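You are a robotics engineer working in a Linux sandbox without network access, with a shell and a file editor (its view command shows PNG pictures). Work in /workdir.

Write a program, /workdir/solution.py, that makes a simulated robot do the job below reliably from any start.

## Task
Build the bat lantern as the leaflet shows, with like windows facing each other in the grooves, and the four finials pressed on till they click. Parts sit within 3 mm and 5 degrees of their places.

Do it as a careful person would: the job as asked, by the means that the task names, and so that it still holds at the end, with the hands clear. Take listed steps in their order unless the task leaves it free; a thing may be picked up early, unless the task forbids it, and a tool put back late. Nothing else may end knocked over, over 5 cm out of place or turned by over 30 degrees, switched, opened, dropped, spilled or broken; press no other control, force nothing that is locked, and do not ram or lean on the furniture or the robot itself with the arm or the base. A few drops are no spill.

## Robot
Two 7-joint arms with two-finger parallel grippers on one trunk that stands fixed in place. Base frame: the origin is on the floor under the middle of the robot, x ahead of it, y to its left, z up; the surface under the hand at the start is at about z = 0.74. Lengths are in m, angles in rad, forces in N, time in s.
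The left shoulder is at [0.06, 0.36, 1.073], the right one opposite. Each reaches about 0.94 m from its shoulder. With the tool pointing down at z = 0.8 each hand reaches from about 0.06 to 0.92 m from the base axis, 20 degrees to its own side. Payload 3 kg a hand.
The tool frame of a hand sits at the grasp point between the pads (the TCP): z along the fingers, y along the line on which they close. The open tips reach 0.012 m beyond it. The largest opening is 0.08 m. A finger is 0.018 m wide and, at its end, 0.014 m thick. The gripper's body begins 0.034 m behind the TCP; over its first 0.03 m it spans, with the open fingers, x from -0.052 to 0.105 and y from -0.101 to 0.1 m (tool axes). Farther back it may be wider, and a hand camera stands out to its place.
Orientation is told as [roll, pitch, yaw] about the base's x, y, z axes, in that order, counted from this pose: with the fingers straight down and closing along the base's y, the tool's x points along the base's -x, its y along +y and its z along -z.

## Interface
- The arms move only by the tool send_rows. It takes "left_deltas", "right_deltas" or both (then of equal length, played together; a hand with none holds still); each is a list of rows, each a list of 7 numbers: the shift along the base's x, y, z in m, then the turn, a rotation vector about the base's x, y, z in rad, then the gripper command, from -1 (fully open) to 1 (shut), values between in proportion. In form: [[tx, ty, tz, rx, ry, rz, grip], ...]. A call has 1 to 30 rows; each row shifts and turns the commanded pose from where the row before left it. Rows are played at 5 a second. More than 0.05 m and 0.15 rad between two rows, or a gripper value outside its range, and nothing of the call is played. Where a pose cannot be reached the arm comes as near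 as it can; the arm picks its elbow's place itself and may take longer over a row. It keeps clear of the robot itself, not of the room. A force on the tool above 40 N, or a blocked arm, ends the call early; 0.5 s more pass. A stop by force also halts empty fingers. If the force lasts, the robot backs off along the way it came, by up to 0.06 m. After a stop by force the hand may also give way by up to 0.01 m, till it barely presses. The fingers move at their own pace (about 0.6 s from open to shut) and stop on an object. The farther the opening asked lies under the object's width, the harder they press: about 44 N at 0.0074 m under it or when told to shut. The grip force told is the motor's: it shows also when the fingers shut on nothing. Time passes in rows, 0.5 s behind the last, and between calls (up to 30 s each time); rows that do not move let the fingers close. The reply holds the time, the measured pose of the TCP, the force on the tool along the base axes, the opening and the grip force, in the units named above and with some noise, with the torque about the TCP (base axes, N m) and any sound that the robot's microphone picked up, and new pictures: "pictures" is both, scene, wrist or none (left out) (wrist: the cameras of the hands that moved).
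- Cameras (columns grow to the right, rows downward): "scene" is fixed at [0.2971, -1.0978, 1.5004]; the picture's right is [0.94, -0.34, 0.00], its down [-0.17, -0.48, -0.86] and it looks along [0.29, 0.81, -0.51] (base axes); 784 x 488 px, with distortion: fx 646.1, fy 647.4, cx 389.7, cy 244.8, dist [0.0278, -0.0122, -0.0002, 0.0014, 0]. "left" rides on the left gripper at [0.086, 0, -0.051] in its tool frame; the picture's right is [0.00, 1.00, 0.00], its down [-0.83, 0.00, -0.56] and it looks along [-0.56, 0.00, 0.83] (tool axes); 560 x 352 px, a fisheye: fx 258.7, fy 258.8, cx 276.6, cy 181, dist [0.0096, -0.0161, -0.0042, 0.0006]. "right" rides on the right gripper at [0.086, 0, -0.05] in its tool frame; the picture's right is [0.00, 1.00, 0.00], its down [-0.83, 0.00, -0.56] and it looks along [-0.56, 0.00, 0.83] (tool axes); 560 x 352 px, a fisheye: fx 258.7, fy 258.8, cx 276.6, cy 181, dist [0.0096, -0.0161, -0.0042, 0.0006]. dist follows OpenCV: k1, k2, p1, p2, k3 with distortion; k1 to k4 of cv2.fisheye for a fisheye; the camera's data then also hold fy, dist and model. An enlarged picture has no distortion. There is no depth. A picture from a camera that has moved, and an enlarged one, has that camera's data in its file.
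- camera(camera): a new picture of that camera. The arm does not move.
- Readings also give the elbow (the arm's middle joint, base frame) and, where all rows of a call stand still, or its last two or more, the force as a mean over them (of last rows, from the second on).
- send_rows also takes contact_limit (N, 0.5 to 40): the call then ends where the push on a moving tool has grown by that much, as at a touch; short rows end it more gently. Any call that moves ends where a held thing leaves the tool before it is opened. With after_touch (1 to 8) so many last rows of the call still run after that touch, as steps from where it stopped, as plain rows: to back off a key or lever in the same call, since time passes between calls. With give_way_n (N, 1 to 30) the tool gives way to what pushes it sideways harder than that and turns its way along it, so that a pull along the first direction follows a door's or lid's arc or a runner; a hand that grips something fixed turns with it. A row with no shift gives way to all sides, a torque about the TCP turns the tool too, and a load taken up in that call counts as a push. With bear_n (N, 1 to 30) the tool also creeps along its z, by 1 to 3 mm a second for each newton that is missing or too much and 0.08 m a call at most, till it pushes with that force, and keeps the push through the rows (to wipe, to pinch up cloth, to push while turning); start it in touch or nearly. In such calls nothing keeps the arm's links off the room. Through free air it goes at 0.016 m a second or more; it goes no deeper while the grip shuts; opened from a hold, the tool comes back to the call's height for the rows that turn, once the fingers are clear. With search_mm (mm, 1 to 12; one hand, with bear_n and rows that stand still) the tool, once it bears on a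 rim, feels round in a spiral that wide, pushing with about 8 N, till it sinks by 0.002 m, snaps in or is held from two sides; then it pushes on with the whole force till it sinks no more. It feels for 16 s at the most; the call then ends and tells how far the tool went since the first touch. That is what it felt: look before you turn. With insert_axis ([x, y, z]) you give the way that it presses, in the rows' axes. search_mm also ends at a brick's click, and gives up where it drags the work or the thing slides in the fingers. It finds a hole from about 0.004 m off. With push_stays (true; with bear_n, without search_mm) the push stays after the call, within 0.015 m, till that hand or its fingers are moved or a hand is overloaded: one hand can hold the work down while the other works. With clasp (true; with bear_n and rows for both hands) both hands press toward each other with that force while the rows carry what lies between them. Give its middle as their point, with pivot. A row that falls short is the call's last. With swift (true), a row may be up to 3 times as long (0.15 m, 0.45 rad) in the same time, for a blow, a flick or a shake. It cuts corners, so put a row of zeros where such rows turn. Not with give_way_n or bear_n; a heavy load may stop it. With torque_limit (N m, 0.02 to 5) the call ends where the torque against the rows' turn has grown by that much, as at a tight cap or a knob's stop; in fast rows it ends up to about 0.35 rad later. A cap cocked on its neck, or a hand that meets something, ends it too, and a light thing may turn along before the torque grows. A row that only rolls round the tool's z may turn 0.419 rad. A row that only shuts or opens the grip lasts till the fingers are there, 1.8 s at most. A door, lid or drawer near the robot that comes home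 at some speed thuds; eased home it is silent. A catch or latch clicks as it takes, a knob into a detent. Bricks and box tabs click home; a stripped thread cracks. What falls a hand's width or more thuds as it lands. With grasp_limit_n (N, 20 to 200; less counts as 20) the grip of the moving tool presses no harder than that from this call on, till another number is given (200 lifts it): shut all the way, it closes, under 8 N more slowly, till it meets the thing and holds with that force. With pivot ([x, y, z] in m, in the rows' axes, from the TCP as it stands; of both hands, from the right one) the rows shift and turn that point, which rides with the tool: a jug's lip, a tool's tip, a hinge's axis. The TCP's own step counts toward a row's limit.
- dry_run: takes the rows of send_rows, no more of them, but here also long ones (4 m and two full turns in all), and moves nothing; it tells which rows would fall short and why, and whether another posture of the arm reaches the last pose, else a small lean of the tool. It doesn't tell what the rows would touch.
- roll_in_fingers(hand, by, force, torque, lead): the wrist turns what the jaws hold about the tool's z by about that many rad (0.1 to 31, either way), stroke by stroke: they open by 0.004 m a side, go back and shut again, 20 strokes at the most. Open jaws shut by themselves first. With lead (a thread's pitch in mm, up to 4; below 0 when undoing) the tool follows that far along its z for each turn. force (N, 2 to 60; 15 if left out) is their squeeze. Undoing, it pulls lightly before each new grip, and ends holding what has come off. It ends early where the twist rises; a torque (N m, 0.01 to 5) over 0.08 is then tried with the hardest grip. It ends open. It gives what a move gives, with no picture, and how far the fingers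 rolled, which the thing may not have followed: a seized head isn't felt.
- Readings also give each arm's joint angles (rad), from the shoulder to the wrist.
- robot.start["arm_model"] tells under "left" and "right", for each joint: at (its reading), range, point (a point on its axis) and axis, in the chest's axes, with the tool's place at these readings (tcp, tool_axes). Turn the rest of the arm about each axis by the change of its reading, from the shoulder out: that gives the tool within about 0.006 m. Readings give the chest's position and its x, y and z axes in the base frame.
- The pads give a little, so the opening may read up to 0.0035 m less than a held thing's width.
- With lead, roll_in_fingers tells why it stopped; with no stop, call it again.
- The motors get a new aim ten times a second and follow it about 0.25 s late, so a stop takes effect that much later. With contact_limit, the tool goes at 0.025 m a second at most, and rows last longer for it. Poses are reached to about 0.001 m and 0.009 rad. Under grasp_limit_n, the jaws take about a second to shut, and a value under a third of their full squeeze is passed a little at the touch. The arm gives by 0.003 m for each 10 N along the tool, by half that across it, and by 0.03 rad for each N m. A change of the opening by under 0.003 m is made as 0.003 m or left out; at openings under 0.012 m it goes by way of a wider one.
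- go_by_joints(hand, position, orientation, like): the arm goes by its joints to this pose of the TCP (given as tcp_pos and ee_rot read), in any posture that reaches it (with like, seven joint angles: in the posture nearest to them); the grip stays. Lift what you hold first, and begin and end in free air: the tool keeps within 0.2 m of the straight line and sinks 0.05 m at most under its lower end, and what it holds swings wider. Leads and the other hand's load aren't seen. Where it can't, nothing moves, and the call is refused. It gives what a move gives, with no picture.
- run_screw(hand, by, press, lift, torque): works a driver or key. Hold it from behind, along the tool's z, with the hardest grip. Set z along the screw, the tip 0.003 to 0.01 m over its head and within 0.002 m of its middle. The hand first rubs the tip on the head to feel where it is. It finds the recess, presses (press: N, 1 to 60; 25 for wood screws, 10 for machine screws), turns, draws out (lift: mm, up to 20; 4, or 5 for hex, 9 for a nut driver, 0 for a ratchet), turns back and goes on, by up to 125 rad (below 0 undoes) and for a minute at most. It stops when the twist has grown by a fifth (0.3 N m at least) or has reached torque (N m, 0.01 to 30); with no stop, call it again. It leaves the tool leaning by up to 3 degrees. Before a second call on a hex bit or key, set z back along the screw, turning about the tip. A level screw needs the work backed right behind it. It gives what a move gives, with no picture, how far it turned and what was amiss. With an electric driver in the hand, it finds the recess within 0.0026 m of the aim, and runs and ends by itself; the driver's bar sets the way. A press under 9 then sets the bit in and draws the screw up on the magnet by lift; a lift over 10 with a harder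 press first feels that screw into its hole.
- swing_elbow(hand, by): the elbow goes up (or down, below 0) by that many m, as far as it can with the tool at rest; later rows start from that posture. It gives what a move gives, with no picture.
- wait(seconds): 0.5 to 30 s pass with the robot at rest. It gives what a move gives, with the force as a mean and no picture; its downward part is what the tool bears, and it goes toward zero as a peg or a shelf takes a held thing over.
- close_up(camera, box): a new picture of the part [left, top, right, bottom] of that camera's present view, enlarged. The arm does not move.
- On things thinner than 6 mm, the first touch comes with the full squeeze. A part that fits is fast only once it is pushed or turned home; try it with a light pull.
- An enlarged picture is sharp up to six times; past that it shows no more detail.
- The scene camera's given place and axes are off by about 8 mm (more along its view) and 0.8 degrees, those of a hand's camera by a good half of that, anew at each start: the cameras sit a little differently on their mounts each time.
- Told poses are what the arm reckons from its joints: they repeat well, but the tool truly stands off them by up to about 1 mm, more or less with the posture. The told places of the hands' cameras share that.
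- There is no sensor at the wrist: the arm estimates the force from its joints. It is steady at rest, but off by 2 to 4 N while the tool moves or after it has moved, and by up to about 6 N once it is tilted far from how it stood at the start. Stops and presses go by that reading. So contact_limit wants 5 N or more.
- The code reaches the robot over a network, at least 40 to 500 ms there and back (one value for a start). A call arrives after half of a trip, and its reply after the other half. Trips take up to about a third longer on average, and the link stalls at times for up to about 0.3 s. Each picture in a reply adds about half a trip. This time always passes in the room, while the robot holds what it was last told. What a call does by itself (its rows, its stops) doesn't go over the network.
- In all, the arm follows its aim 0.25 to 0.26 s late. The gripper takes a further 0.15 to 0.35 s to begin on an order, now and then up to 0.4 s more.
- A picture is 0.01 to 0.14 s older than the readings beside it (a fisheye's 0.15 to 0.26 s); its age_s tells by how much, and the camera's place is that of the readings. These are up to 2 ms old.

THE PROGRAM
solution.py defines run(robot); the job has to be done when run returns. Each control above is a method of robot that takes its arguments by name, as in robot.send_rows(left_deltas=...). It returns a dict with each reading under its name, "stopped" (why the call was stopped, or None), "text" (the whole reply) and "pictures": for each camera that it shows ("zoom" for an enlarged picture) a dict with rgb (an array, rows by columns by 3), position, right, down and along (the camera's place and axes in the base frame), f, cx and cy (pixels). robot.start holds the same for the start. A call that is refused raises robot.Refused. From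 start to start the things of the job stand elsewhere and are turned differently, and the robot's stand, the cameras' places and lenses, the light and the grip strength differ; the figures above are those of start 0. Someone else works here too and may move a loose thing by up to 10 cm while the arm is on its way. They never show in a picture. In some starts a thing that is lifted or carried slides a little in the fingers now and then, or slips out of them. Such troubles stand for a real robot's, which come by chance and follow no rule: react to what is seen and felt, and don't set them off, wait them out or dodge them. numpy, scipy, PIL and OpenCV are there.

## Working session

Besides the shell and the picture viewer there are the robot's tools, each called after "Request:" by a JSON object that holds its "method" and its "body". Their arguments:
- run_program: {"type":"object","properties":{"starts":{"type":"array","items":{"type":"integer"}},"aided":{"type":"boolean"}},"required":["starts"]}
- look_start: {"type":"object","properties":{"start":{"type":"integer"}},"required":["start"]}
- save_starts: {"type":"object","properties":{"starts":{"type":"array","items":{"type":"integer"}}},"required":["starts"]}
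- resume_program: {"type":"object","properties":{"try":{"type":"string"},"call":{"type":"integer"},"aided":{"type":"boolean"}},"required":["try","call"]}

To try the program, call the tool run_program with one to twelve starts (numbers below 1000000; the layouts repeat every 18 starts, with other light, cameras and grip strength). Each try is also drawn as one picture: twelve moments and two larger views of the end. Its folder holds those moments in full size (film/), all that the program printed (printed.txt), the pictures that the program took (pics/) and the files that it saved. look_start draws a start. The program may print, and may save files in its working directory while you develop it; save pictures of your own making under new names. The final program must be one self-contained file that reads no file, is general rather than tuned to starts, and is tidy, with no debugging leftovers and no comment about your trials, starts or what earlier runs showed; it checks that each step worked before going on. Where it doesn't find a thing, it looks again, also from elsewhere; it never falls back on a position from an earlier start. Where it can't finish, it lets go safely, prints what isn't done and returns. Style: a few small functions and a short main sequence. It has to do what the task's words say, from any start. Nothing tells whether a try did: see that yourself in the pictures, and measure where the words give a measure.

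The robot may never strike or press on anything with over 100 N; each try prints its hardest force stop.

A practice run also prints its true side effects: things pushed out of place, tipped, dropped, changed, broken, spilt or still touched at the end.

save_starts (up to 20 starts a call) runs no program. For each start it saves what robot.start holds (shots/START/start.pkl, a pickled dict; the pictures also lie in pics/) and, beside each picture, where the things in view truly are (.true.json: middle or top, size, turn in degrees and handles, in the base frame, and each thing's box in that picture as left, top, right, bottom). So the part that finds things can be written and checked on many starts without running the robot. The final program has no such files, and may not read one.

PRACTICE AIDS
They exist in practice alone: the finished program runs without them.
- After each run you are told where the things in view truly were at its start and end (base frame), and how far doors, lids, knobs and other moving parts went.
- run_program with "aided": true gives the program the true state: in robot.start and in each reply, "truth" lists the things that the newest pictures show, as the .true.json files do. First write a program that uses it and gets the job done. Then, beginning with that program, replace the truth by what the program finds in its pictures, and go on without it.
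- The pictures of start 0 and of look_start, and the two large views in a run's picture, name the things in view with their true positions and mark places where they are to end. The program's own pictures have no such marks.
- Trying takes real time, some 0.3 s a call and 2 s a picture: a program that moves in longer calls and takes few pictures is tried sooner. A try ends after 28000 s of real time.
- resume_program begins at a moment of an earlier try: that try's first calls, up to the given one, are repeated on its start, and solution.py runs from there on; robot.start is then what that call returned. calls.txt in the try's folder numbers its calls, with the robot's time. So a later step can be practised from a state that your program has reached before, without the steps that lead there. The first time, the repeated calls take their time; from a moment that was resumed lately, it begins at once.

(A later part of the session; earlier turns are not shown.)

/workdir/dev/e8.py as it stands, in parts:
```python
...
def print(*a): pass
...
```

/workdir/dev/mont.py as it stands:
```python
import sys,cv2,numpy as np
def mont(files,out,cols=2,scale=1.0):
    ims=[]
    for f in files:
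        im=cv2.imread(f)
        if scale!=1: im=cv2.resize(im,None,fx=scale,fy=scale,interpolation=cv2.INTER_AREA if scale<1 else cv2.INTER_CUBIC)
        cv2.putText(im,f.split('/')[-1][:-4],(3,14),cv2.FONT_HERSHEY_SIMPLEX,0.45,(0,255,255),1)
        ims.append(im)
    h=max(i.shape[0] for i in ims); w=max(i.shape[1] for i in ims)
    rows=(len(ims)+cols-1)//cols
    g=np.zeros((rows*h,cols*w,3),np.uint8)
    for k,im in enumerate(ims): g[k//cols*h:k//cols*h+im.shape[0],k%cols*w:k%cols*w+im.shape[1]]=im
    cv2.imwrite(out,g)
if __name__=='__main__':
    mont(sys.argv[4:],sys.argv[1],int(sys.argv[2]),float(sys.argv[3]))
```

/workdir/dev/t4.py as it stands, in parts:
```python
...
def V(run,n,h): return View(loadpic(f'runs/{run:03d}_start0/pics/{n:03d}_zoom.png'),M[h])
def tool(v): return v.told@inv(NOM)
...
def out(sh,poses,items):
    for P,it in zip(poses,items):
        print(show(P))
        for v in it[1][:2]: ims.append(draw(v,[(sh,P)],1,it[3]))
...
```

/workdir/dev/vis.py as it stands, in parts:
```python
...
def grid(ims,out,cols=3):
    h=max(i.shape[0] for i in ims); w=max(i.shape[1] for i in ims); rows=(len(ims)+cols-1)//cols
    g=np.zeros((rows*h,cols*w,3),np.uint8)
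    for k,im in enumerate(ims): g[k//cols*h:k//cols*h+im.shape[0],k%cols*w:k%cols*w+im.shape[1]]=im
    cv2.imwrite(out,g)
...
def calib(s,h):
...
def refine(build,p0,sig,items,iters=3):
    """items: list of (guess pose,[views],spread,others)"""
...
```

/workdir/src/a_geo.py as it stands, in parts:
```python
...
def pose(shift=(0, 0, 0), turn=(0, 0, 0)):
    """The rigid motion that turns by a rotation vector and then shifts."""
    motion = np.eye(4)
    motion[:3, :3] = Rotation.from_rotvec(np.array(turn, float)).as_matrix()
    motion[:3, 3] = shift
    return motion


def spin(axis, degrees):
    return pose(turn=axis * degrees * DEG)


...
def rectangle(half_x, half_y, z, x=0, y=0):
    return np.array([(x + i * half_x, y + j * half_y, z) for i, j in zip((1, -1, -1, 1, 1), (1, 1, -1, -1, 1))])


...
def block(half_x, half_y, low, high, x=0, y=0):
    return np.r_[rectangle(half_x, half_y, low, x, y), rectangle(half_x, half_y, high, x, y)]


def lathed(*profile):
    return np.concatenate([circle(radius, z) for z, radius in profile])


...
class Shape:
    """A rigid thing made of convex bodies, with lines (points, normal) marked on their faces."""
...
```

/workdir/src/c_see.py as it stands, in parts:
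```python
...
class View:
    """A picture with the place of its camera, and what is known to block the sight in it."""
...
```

```bash
cd /workdir; python3 dev/mont.py pics/m.png 3 1 runs/010_start0/pics/005_zoom.png runs/010_start0/pics/006_zoom.png runs/010_start0/pics/009_zoom.png runs/010_start0/pics/013_left.png runs/010_start0/pics/015_left.png runs/010_start0/pics/027_right.png; cat dev/t8.py; cat dev/t7.py; cat runs/010_start0/pics/005_zoom.json
```

```text
s=open('/workdir/dev/t4.py').read(); exec(s[:s.index("what=sys.argv")])
fing=lambda w: Shape([block(9,10,-45,12,0,s*(w/2+10)) for s in (1,-1)]+[block(30,100,-100,-34)])
def build(pl,ph,e,tw,th,kr,ch): return Shape([block(pl, pl, 0, ph), np.r_[block(33, 33, ph, ph+e), rectangle(tw, tw, th)], lathed((th, kr), (51-ch, kr),(51,kr-ch))])
items=[]
v=V(5,86,'right'); T=tool(v); G=pose(T[:3,3]-[0,0,0.052])
items.append((pose([0.498,-0.0614,0.9253])@spin(Z,3)@spin(Y,2)@spin(X,2),[V(5,85,'left')],(2,2,2,2,2,2),[(fing(12),T)])); items.append((G,[v],(4,2,2,5,5,5),[(fing(12),T)]))
for s in (1,6,5,13,16,0):
    d=pickle.load(open(f'runs/007_start{s}/data.pkl','rb')); t=[t for t in d['truth'] if t['name']=='lantern roof'][0]
    e=[e for e in d['log'] if e['tag']=='lantern roof'][0]; print(t)
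    k=0.2 if t['tilt']==0 else 6
    items.append((pose(np.array(t['centre'])-[0,0,0.0255])@spin(Z,t['yaw']),[View(e['pic'],calib(s,'right')[0])],(2,2,1.5,k,k,2),[]))
p,poses=refine(build,[28.5,5,2,6.3,37,6,1],2,items,4); out(build(*p),poses,items)
grid([i[80:480,80:480] for i in ims],'pics/m.png',4)
exec(open('/workdir/dev/vis.py').read())
import collections
st=collections.defaultdict(list)
def feat(l): l=np.log(l); return np.stack([l[...,0]-l[...,1],l[...,1]-l[...,2],l[...,1]],-1)
for s in (0,1,5,6,9,13,16):
    d=pickle.load(open(f'runs/007_start{s}/data.pkl','rb'))
    t=[t for t in d['truth'] if t['name']=='lantern base'][0]
    B=pose(np.array(t['centre'])-[0,0,0.008],Z*(t['yaw']+90)*DEG)
    for h in ('left','right'):
        M=calib(s,h)[0]; line=[]
        for e in d['log']:
            if e['tag']!='over' or e['hand']!=h: continue
            v=View(e['pic'],M); F=feat(v.light).astype(np.float32)
            def at(P):
                P=np.atleast_2d(P); px=v.pixels(P); m=(px[:,1]>20)&(px[:,1]<240)&(abs(px[:,0]-277)<230)
                return sample(F,px[m][None])[0] if m.any() else np.zeros((0,3))
            g=np.stack(np.meshgrid(np.arange(-130,100,10),np.arange(-340,340,10),[0]),-1).reshape(-1,3)*MM
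            mat=np.median(at(moved(B,g)),0); line.append(np.round(mat,2))
            g=np.stack(np.meshgrid(np.arange(-300,-150,10),np.arange(-340,340,10),[-6]),-1).reshape(-1,3)*MM
            w=at(moved(B,g))-mat; st['wood']+=list(w[::10]); st['mat']+=list((at(moved(B,g+[0.165,0,0.006]))-mat)[::10])
            for t in d['truth']:
                c=np.array(t['centre']); n=t['name']
                off={'lantern base':[[.03,0,.008],[0,.03,.008]],'top frame':[[.04,0,.003],[0,.04,.003]],'pillar candle':[[-.009,0,.011],[-.014,0,-.01]],'lantern roof':[[-.015,0,0],[0,.015,0]],'bat window':[[0,0,.025]],'star window':[[0,.018,.025]],'grooved post':[[-.009,.006,.02]]}.get(n,[[0,0,0]])
                st[n]+=list(at(c+off)-mat)
        print(s,h,*line)
for k,a in st.items():
    a=np.array(a); print(f'{k:14s}',len(a),*[np.round(np.percentile(a[:,i],[3,15,50,85,97]),2) for i in range(3)])
{"position": [0.3338, 0.2993, 0.9109], "right": [-0.0015, 1.0, 0.0008], "down": [0.8273, 0.0008, 0.5617], "along": [0.5617, 0.0015, -0.8273], "f": 866.3, "cx": -203.2, "cy": -137.5, "age_s": 0.21}
```

View /workdir/pics/m.png

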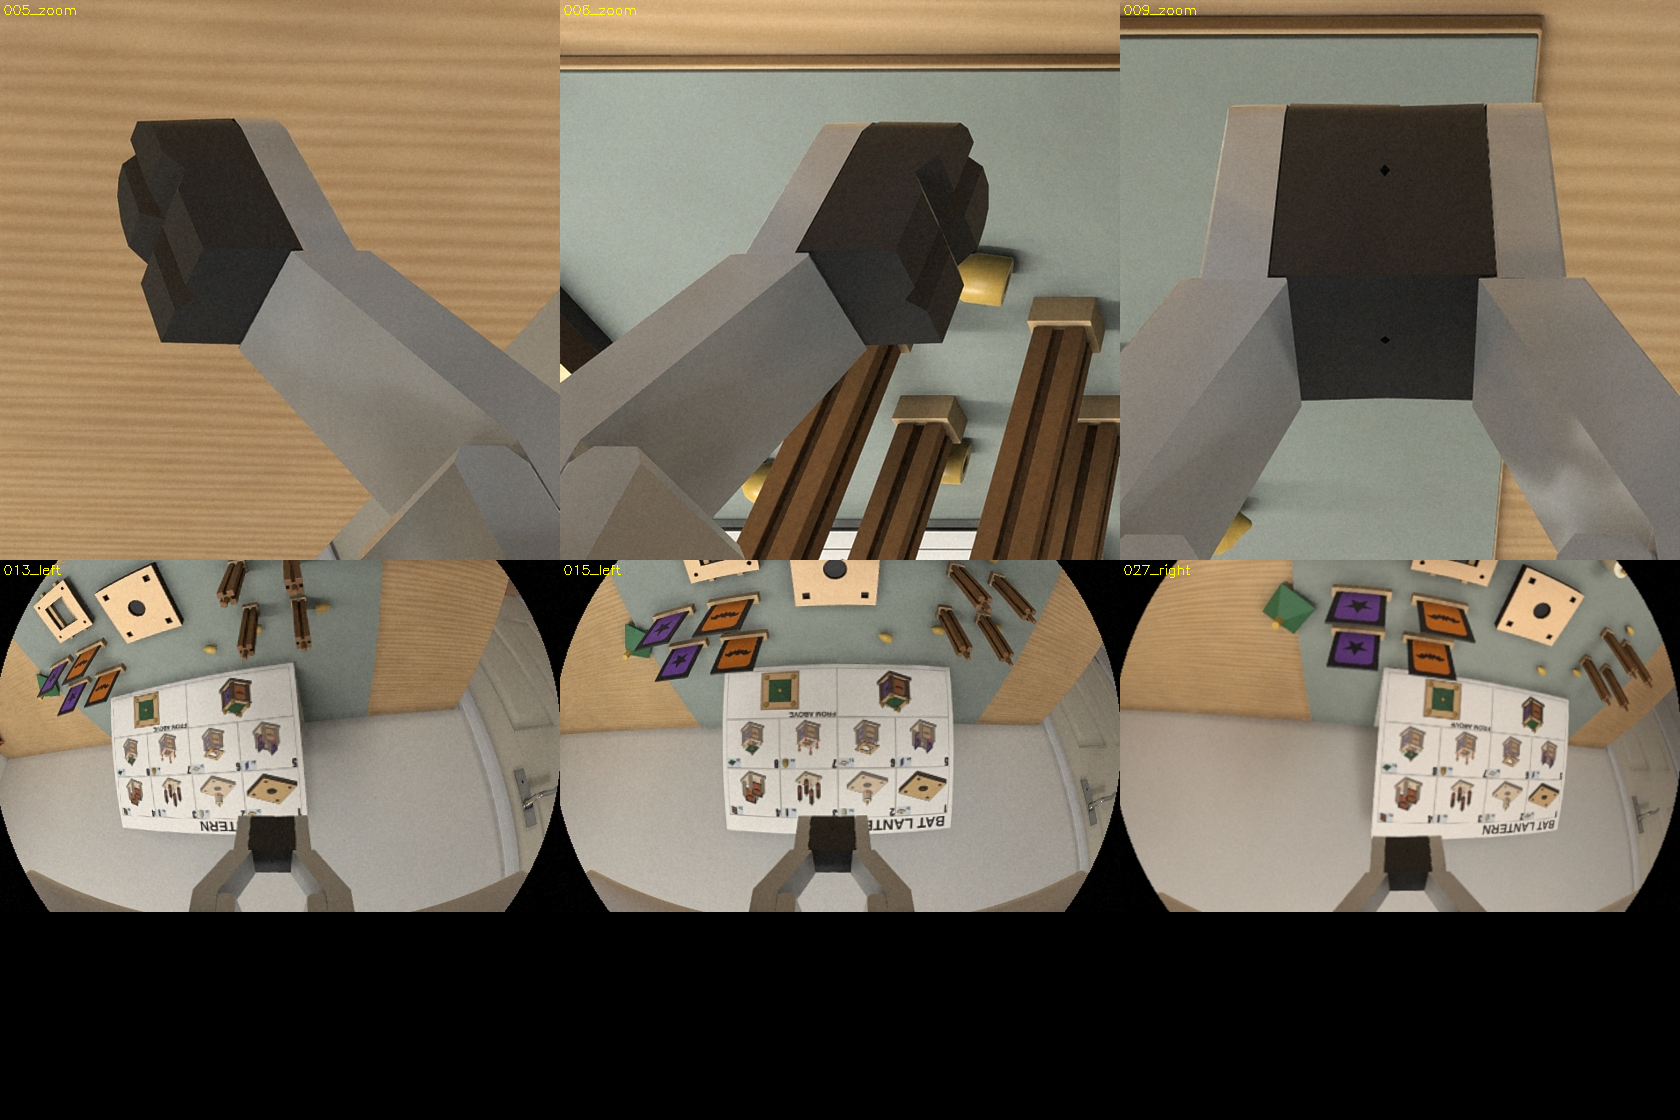

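```bash
cd /workdir; cat dev/t6.py; echo ------; cat dev/e6.py; echo -----; cat dev/t4.py; cat runs/009_start0/log.txt | grep -E "PUSH|SEARCH|exact" | head -60
```

```text
exec(open('/workdir/dev/vis.py').read())
def toolof(p,r): return pose(p,Rotation.from_euler('xyz',r).as_rotvec())@spin(Y,180)
def tips(w,yb,xb,zb,yc,xc,zc,yd,zd):
    marks=[]
    for s in (1,-1):
        f=lambda pts: np.array([(x,s*(w/2+y),z) for x,y,z in pts])
        marks+=[(f([(xb,2,zb),(xb,yb,zb),(xc,yc,zc)]),X),(f([(xc-1,yd,zd),(-xc,yd,zd),(-xc,2,zd)]),-Z)]
    return Shape([],marks,spacing=0.3)
items=[]; Ts=[]
for s in (0,1,5,6):
    d=pickle.load(open(f'runs/010_start{s}/data.pkl','rb')); st=pickle.load(open(f'shots/{s}/start.pkl','rb'))
    for h in ('left','right'):
        M=calib(s,h)[0]; K=inv(toolof(st[h+'_tcp_pos'],st[h+'_ee_rot']))@View(st['pictures'][h]).told
        vs=[View(e['pic'],M) for e in d['log'] if e['tag']=='open' and e['hand']==h]
        for v in vs: v.camera=K@M
        items.append((np.eye(4),vs,(1,1,1,0.15,0.15,0.15),[]))
p0=[10.4,7.6,12.2,10.1,8.7,-4.0,8.7,-4.1]
sh=tips(79.9,*p0)
for it in items:
    P,sc=fit(sh,*it); print(show(P),round(sc,2))
p,poses=refine(lambda *p: tips(79.9,*p),p0,1.5,items,3)
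print([show(P) for P in poses]); print(np.mean([P[:3,3] for P in poses],0)*1000,np.std([P[:3,3] for P in poses],0)*1000)
grid([draw(v,[(tips(79.9,*p),P)]) for P,it in list(zip(poses,items))[:3] for v in it[1]],'pics/m.png')
------
import builtins
LOG=open('log.txt','w')
def print(*a): builtins.print(*a,file=LOG); LOG.flush()
def exact(b,h,p,R,tol=0.0003,n=8):
    for i in range(n):
        p1,R1=b.pose(h)
        if np.linalg.norm((p1-p)[:2])<tol and abs(p1[2]-p[2])<0.001: break
        d=p-p1; w=Rot.from_matrix(R@R1.T).as_rotvec(); g=b.grip[h]
        b.rows(h,[[d[0],d[1],d[2]+0.003,*w,g],[0,0,-0.003,0,0,0,g],[0]*6+[g]])
        print('  exact',np.round((b.pose(h)[0]-p)*1000,2))
def pick(b,h,p,R,w,top=0.97):
    p=np.array(p); p0,_=b.pose(h)
    b.move(h,[p0[0],p0[1],max(top,p0[2])]); b.move(h,[p[0],p[1],top],R); b.setgrip(h,w)
    b.move(h,p+[0,0,0.01],R); exact(b,h,p,R,0.0006,3); b.setgrip(h,0); print('held',b.last[h+'_opening'])
    q,R=b.pose(h)
    b.move(h,[q[0],q[1],top])
    return q,R
def insert(b,h,p,R,depth,top=0.97,search=3,force=10,w=0.03):
    p=np.array(p)
    b.move(h,[p[0],p[1],top],R); b.move(h,p+[0,0,depth+0.006],R); exact(b,h,p+[0,0,depth+0.002],R)
    b.zoom(h,b.pose(h)[0]-[0,0,0.04],1.6)
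    g=b.grip[h]; n=min(28,int((depth+0.005)/0.002)+1)
    r=b.rows(h,[[0,0,-(depth+0.005)/n,0,0,0,g]]*n+[[0]*6+[g]],contact_limit=6)
    print('PUSH',r['stopped'],np.round((b.pose(h)[0]-p)*1000,2),r[h+'_wrist_force'])
    if b.pose(h)[0][2]-p[2]>0.002:
        r=b.rows(h,[[0]*6+[g]]*3,bear_n=force,search_mm=search)
        print('SEARCH',r['stopped'],np.round((b.pose(h)[0]-p)*1000,2),r[h+'_wrist_force']); print(r['text'][:1500])
    b.zoom(h,b.pose(h)[0]-[0,0,0.04],1.6)
    b.setgrip(h,w); q,_=b.pose(h); b.move(h,[q[0],q[1],top])
def run(robot):
    b=B(robot); rad=np.radians; R=rpy(0,0,0)
    b.move('right',[0.45,-0.4,1.03],R)
    q,Rq=pick(b,'left',[0.524,0.041,0.775],R,0.05)
    insert(b,'left',[0.66,-0.03,q[2]+0.006],Rq,0.010,w=0.045)
    for src,dst in [((0.65,0.135),(0.70,-0.07)),((0.65,0.205),(0.70,0.01)),((0.725,0.135),(0.62,-0.07)),((0.725,0.205),(0.62,0.01))]:
        q,Rq=pick(b,'left',[*src,0.838],R,0.034,top=0.99)
        insert(b,'left',[*dst,q[2]+0.006],Rq,0.010,top=0.99)
    b.view('left',[0.66,-0.03,0.8],0.3,rad(34),0); b.zoom('left',[0.66,-0.03,0.8],2.4)
    print([(t['name'],t['centre'],t['yaw'],t['tilt']) for t in robot.camera(camera='scene')['truth']])
-----
exec(open('/workdir/dev/vis.py').read())
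M=pickle.load(open('dev/M0.pkl','rb'))
NOM=np.eye(4); NOM[:3,:3]=np.array([[0,1,0],[-.829,0,-.559],[-.559,0,.829]]).T; NOM[:3,3]=[0.086,0,-0.051]
def V(run,n,h): return View(loadpic(f'runs/{run:03d}_start0/pics/{n:03d}_zoom.png'),M[h])
def tool(v): return v.told@inv(NOM)
ims=[]
def out(sh,poses,items):
    for P,it in zip(poses,items):
        print(show(P))
        for v in it[1][:2]: ims.append(draw(v,[(sh,P)],1,it[3]))
what=sys.argv[1]
fing=lambda w: Shape([block(9,10,-45,12,0,s*(w/2+10)) for s in (1,-1)]+[block(30,100,-100,-34)])
if what=='post':
    def build(ten,tl,top,gw,gd,pr,ch):
        groove = np.array([(9, -gw, tl), (9, gw, tl), (9, gw, top), (9, -gw, top)])
        marks = [(moved(turn, o), moved(turn, n)) for turn in (spin(Z, a) for a in range(0, 360, 90)) for o, n in ((groove, X), (rectangle(gd/2, gw, top, 9-gd/2), Z))]
        return Shape([block(ten, ten, 0, tl), block(9, 9, tl, top), lathed((top, pr), (116-ch, pr), (116, pr-ch))], marks)
    sock=Shape([block(12,12,0,9)])
    items=[]
    G=pose([0.65,0.205,0.746]); items.append((G,[V(3,n,'left') for n in (7,13,5,8,14)],(2,2,1,1,1,2),[(sock,G)]))
    v=V(5,19,'left'); T=tool(v); G=pose(T[:3,3]-[0,0,0.092])
    items.append((G,[v,V(5,18,'left')],(2,2,1,1,1,2),[(fing(18),T)]))
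    items.append((G,[V(5,16,'right'),V(5,15,'right')],(2,2,1,1,1,2),[(fing(18),T)]))
    p,poses=refine(build,[5,9,100,2.1,4,3,1.2],1.0,items); out(build(*p),poses,items)
if what=='candle':
    def build(r,h,ch,z0,r1,z1,r2,z2,r3,z3): return Shape([lathed((0, r), (h-ch, r), (h, r-ch)), lathed((z0, 1), (z1, r1), (z2, r2), (z3, r3), (59, 0.2))])
    items=[(pose([0.524,0.041,0.746]),[V(3,21,'left')],(2,2,0.3,0.3,0.3,.1),[])]
    v=V(5,39,'left'); T=tool(v); G=pose(T[:3,3]-[0,0,0.029])
    items.append((G,[v],(2,2,1,1,1,.1),[(fing(30),T)]))
    items.append((G,[V(5,38,'right')],(2,2,1,1,1,.1),[(fing(30),T)]))
    p,poses=refine(build,[15,40,1,41,3.8,44,4.5,47,3.4,52],1.0,items); out(build(*p),poses,items)
if what=='roof':
    def build(pl,ph,e,tw,th,kr): return Shape([block(pl, pl, 0, ph), np.r_[block(33, 33, ph, ph+e), rectangle(tw, tw, th)], lathed((th, kr), (51, kr))])
    G=pose([0.735,-0.401,0.7445])@spin(Z,-38)
    items=[(G,[V(3,39,'right')],(3,3,2,6,6,3),[])]
    v=V(5,86,'right'); T=tool(v); G=pose(T[:3,3]-[0,0,0.052])
    items.append((G,[V(5,85,'left'),v],(4,2,2,5,5,5),[(fing(12),T)]))
    p,poses=refine(build,[28.5,5,2,7,37,6],1.5,items,4); out(build(*p),poses,items)
if what=='finial':
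    def build(r,z1,z2,r2,z3,r3,b): return Shape([lathed((0, r), (z1, r), (z2, r2), (z3, r3), (22, 0.5))], [(circle(b, 0), -Z)], spacing=0.6)
    G=pose([0.614,0.181,0.7535])@spin(Z,-105)@spin(Y,90)@pose([0,0,-0.011])
    items=[(G,[V(3,9,'left'),V(3,15,'left'),V(3,14,'left')],(2,2,1,3,3,5),[])]
    p,poses=refine(build,[7.5,12,16,6,18.8,3,3.1],1.0,items,4); out(build(*p),poses,items)
if what=='frame':
    def build(o,t,r,a): return Shape([block(52, 52, -t, t)], [(ol, Z * s) for s in (1, -1) for ol in [rectangle(o, o, t * s)] + [circle(r, t * s, *(np.array(at)*a/40)) for at in CORNERS]])
    items=[(pose([0.6,-0.18,0.758]),[V(3,30,'right'),V(3,32,'right')],(2,2,1,1,1,1),[])]
    p,poses=refine(build,[29,3,3.5,40],1.0,items); out(build(*p),poses,items)
    v=V(5,125,'right'); T=tool(v); G=pose(T[:3,3]-[0,0,0.082])@spin(Z,90)
    P,sc=fit(BAT,G,[v],(2,2,2,2,2,2),[(fing(69),T)]); print(show(P),sc); ims.append(draw(v,[(BAT,P)],1,[(fing(69),T)]))
    v=V(5,106,'right'); T=tool(v); G=pose(T[:3,3]-[0,0,0.082])
    for vs in ([v,V(5,107,'right')],[V(5,105,'left')]):
        P,sc=fit(STAR,G,vs,(2,2,2,2,2,2),[(fing(3),T)]); print(show(P),sc); ims+=[draw(v,[(STAR,P)],1,[(fing(3),T)]) for v in vs]
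grid(ims,f'pics/{what}.png')
  exact [-0.2 -0.1  0.2]
  exact [ 0.6  0.2 -0.1]
  exact [-0.4  0.6  0.5]
  exact [ 0.3 -0.7  0.3]
  exact [-0.1  0.5 -0.7]
  exact [-0.2  0.4  0.5]
  exact [-0.2 -1.1 -0.5]
  exact [0.1 0.6 0. ]
  exact [-0.2 -0.6  0.1]
PUSH stopped in row 7 (left hand): the force on the tool changed by as much as was asked; the commanded pose now lies on the row's line, as far along as the tool got [ 0.2 -0.3 -0.1] [-1.2, -0.8, 1.5]
  exact [0.1 0.6 0.7]
  exact [ 0.4 -0.6 -0.4]
  exact [-0.4  0.6  0.3]
  exact [-0.1  0.1  0.7]
PUSH stopped in row 5 (left hand): the force on the tool changed by as much as was asked; the commanded pose now lies on the row's line, as far along as the tool got [0.  0.3 7.5] [-0.1, -0.3, 1.5]
SEARCH stopped in row 3 (left hand): it sank and bears again, or is held from two sides; the commanded pose is now the measured one [ 0.3  0.  -0.2] [-1.1, 0.6, 1.9]
  exact [ 0.6 -0.4 -0.1]
  exact [-0.3 -0.2  0.4]
  exact [ 0.  -0.1  0. ]
PUSH stopped in row 5 (left hand): the force on the tool changed by as much as was asked; the commanded pose now lies on the row's line, as far along as the tool got [-0.1 -0.4  7. ] [-0.1, -0.3, 0.2]
SEARCH None [ 1.6 -1.6 -0.8] [0.3, 4.4, 7.4]
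  exact [0.  0.2 0.1]
  exact [ 0.1 -0.2  0. ]
PUSH stopped in row 4 (left hand): the force on the tool changed by as much as was asked; the commanded pose now lies on the row's line, as far along as the tool got [0.3 0.  9.1] [-0.9, 0.2, 1.9]
SEARCH stopped in row 3 (left hand): it sank and bears again, or is held from two sides; the commanded pose is now the measured one [ 0.5  3.6 -0.5] [-0.5, -1.2, 0.8]
  exact [ 0.2  0.4 -0.2]
  exact [-0.7  0.5  0.3]
  exact [ 0.4 -0.7 -0.1]
  exact [0.2 0.6 0.2]
  exact [ 0.1  0.  -0.4]
PUSH stopped in row 3 (left hand): the force on the tool changed by as much as was asked; the commanded pose now lies on the row's line, as far along as the tool got [-0.4  0.1  9. ] [-0.9, -0.5, 1.1]
SEARCH stopped in row 3 (left hand): it sank and bears again, or is held from two sides; the commanded pose is now the measured one [ 1.7  3.9 -0.5] [0.4, -0.7, 1.8]
  exact [ 0.4  0.2 -0.2]
  exact [ 0.5 -0.3  0.7]
  exact [ 0.  -0.3  0.3]
  exact [0.2 0.5 0.2]
  exact [-0.2  0.3  0.1]
  exact [-0.2 -0.3  0.1]
  exact [-0.2 -0.4  0. ]
  exact [-0.2  0.1  0.1]
WPUSH stopped in row 4 (right hand): the force on the tool changed by as much as was asked; the commanded pose now lies on the row's line, as far along as the tool got [ 0.3  0.4 91.7] [0.5, -1.4, 1.0]
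SEARCH None [-0.4  0.8 91.1] [0.6, 0.9, 7.8]
  exact [-0.6 -0.7 -0.1]
  exact [0.  0.3 0.6]
```

```bash
cd /workdir; cat > dev/t9.py <<'E'
s=open('/workdir/dev/t4.py').read(); exec(s[:s.index("what=sys.argv")])
fing=lambda w: Shape([block(9,10,-45,12,0,s*(w/2+10)) for s in (1,-1)]+[block(30,100,-100,-34)])
def build(pl,ph,e,tw,th,kr,ch,ev): return Shape([block(pl, pl, 0, ph), np.r_[block(ev, ev, ph, ph+e), rectangle(tw, tw, th)], lathed((th, kr), (51-ch, kr),(51,kr-ch))])
items=[]
v=V(5,86,'right'); T=tool(v); G=pose(T[:3,3]-[0,0,0.052])
items.append((pose([0.498,-0.0614,0.9253])@spin(Z,3)@spin(Y,2)@spin(X,2),[V(5,85,'left')],(2,2,2,2,2,2),[(fing(12),T)])); items.append((G,[v],(4,2,2,5,5,5),[(fing(12),T)]))
for s in (1,6,5,13,16,9):
    d=pickle.load(open(f'runs/007_start{s}/data.pkl','rb')); t=[t for t in d['truth'] if t['name']=='lantern roof'][0]
    e=[e for e in d['log'] if e['tag']=='lantern roof'][0]; print(t)
    if t['tilt']: continue
    c=np.array(t['centre']); c[2]=t['foot_top_z'][0]
    items.append((pose(c)@spin(Z,t['yaw']),[View(e['pic'],calib(s,'right')[0])],(2,2,.3,.2,.2,2),[]))
p,poses=refine(build,[28.2,6,2,6.3,37,6.2,1.2,33],np.array([2,1,1,2,2,1,1,0.3]),items,4); out(build(*p),poses,items)
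grid([i[80:480,80:480] for i in ims],'pics/m.png',4)
E
python3 dev/t9.py
```

```text
{'name': 'lantern roof', 'centre': [0.526, -0.382, 0.771], 'size': [0.066, 0.066, 0.051], 'yaw': -5.0, 'tilt': 0, 'foot_top_z': [0.746, 0.797]}
{'name': 'lantern roof', 'centre': [0.513, -0.221, 0.771], 'size': [0.066, 0.066, 0.051], 'yaw': -110.0, 'tilt': 0, 'foot_top_z': [0.746, 0.797]}
{'name': 'lantern roof', 'centre': [0.64, -0.333, 0.771], 'size': [0.066, 0.066, 0.051], 'yaw': -54.0, 'tilt': 0, 'foot_top_z': [0.746, 0.797]}
{'name': 'lantern roof', 'centre': [0.702, -0.33, 0.771], 'size': [0.066, 0.066, 0.051], 'yaw': 92.0, 'tilt': 0, 'foot_top_z': [0.746, 0.797]}
{'name': 'lantern roof', 'centre': [0.627, -0.447, 0.771], 'size': [0.066, 0.066, 0.051], 'yaw': -127.0, 'tilt': 0, 'foot_top_z': [0.746, 0.797]}
{'name': 'lantern roof', 'centre': [0.401, -0.354, 0.769], 'size': [0.066, 0.066, 0.051], 'yaw': 79.0, 'tilt': 7, 'foot_top_z': [0.739, 0.799]}
[28.35  6.1   1.6   6.48 36.    6.47  1.95 33.08] med 0.34
[28.16  6.07  1.2   6.6  35.55  6.55  2.46 33.17] med 0.31
[28.03  6.06  0.93  6.69 35.3   6.57  2.7  33.23] med 0.31
[27.97  6.04  0.86  6.71 35.22  6.57  2.71 33.26] med 0.29
([498.34, -55.9, 928.08], [0.33, 2.18, 2.63])
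([500.09, -59.29, 930.14], [1.47, 2.01, 2.75])
([526.26, -382.39, 745.2], [-0.16, 0.34, -5.41])
([513.19, -222.39, 745.84], [-0.37, -0.29, -109.59])
([642.69, -331.84, 745.7], [-0.3, 0.17, -54.21])
([704.21, -329.78, 745.69], [0.34, 0.03, 92.19])
([629.59, -445.48, 745.88], [-0.37, -0.13, -127.1])
```

View /workdir/pics/m.png

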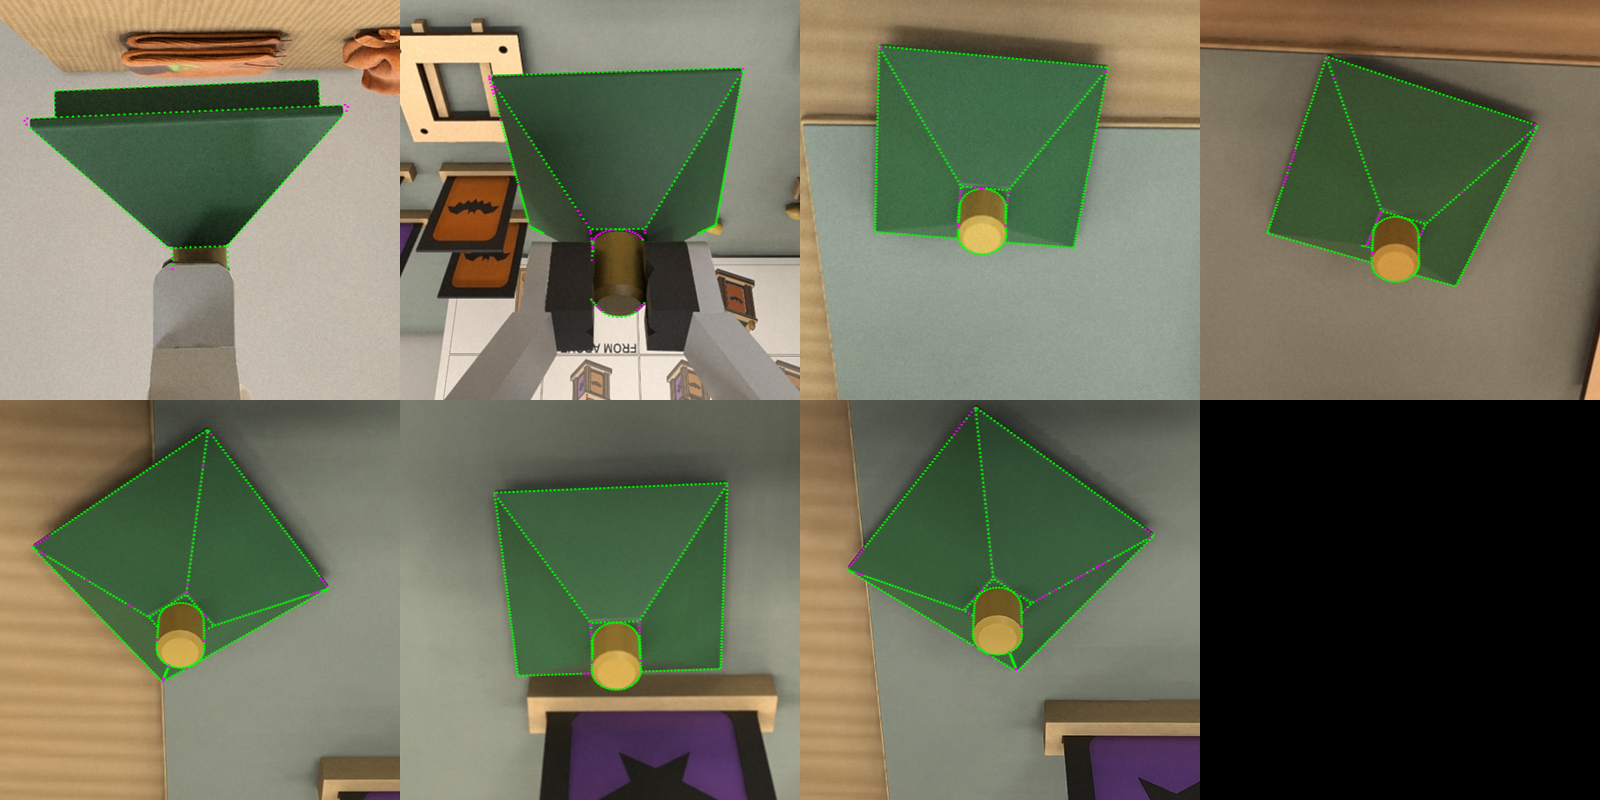

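```bash
cd /workdir; ls shots/0 shots/0/pics; python3 - <<'E'
import cv2,numpy as np,pickle
ims=[]
for s in range(18):
    im=pickle.load(open(f'shots/{s}/start.pkl','rb'))['pictures']['scene']['rgb'][:,:,::-1]
    im=cv2.resize(im,None,fx=0.6,fy=0.6,interpolation=cv2.INTER_AREA).copy(); cv2.putText(im,str(s),(5,20),0,0.7,(0,255,255),2); ims.append(im)
ims+=[ims[0]*0]*2
cv2.imwrite('pics/m.png',np.vstack([np.hstack(ims[i:i+4]) for i in range(0,20,4)]))
E
```

```text
shots/0:
pics
start.pkl

shots/0/pics:
000_left.json
000_left.png
000_left.true.json
000_right.json
000_right.png
000_right.true.json
000_scene.json
000_scene.png
000_scene.true.json
```

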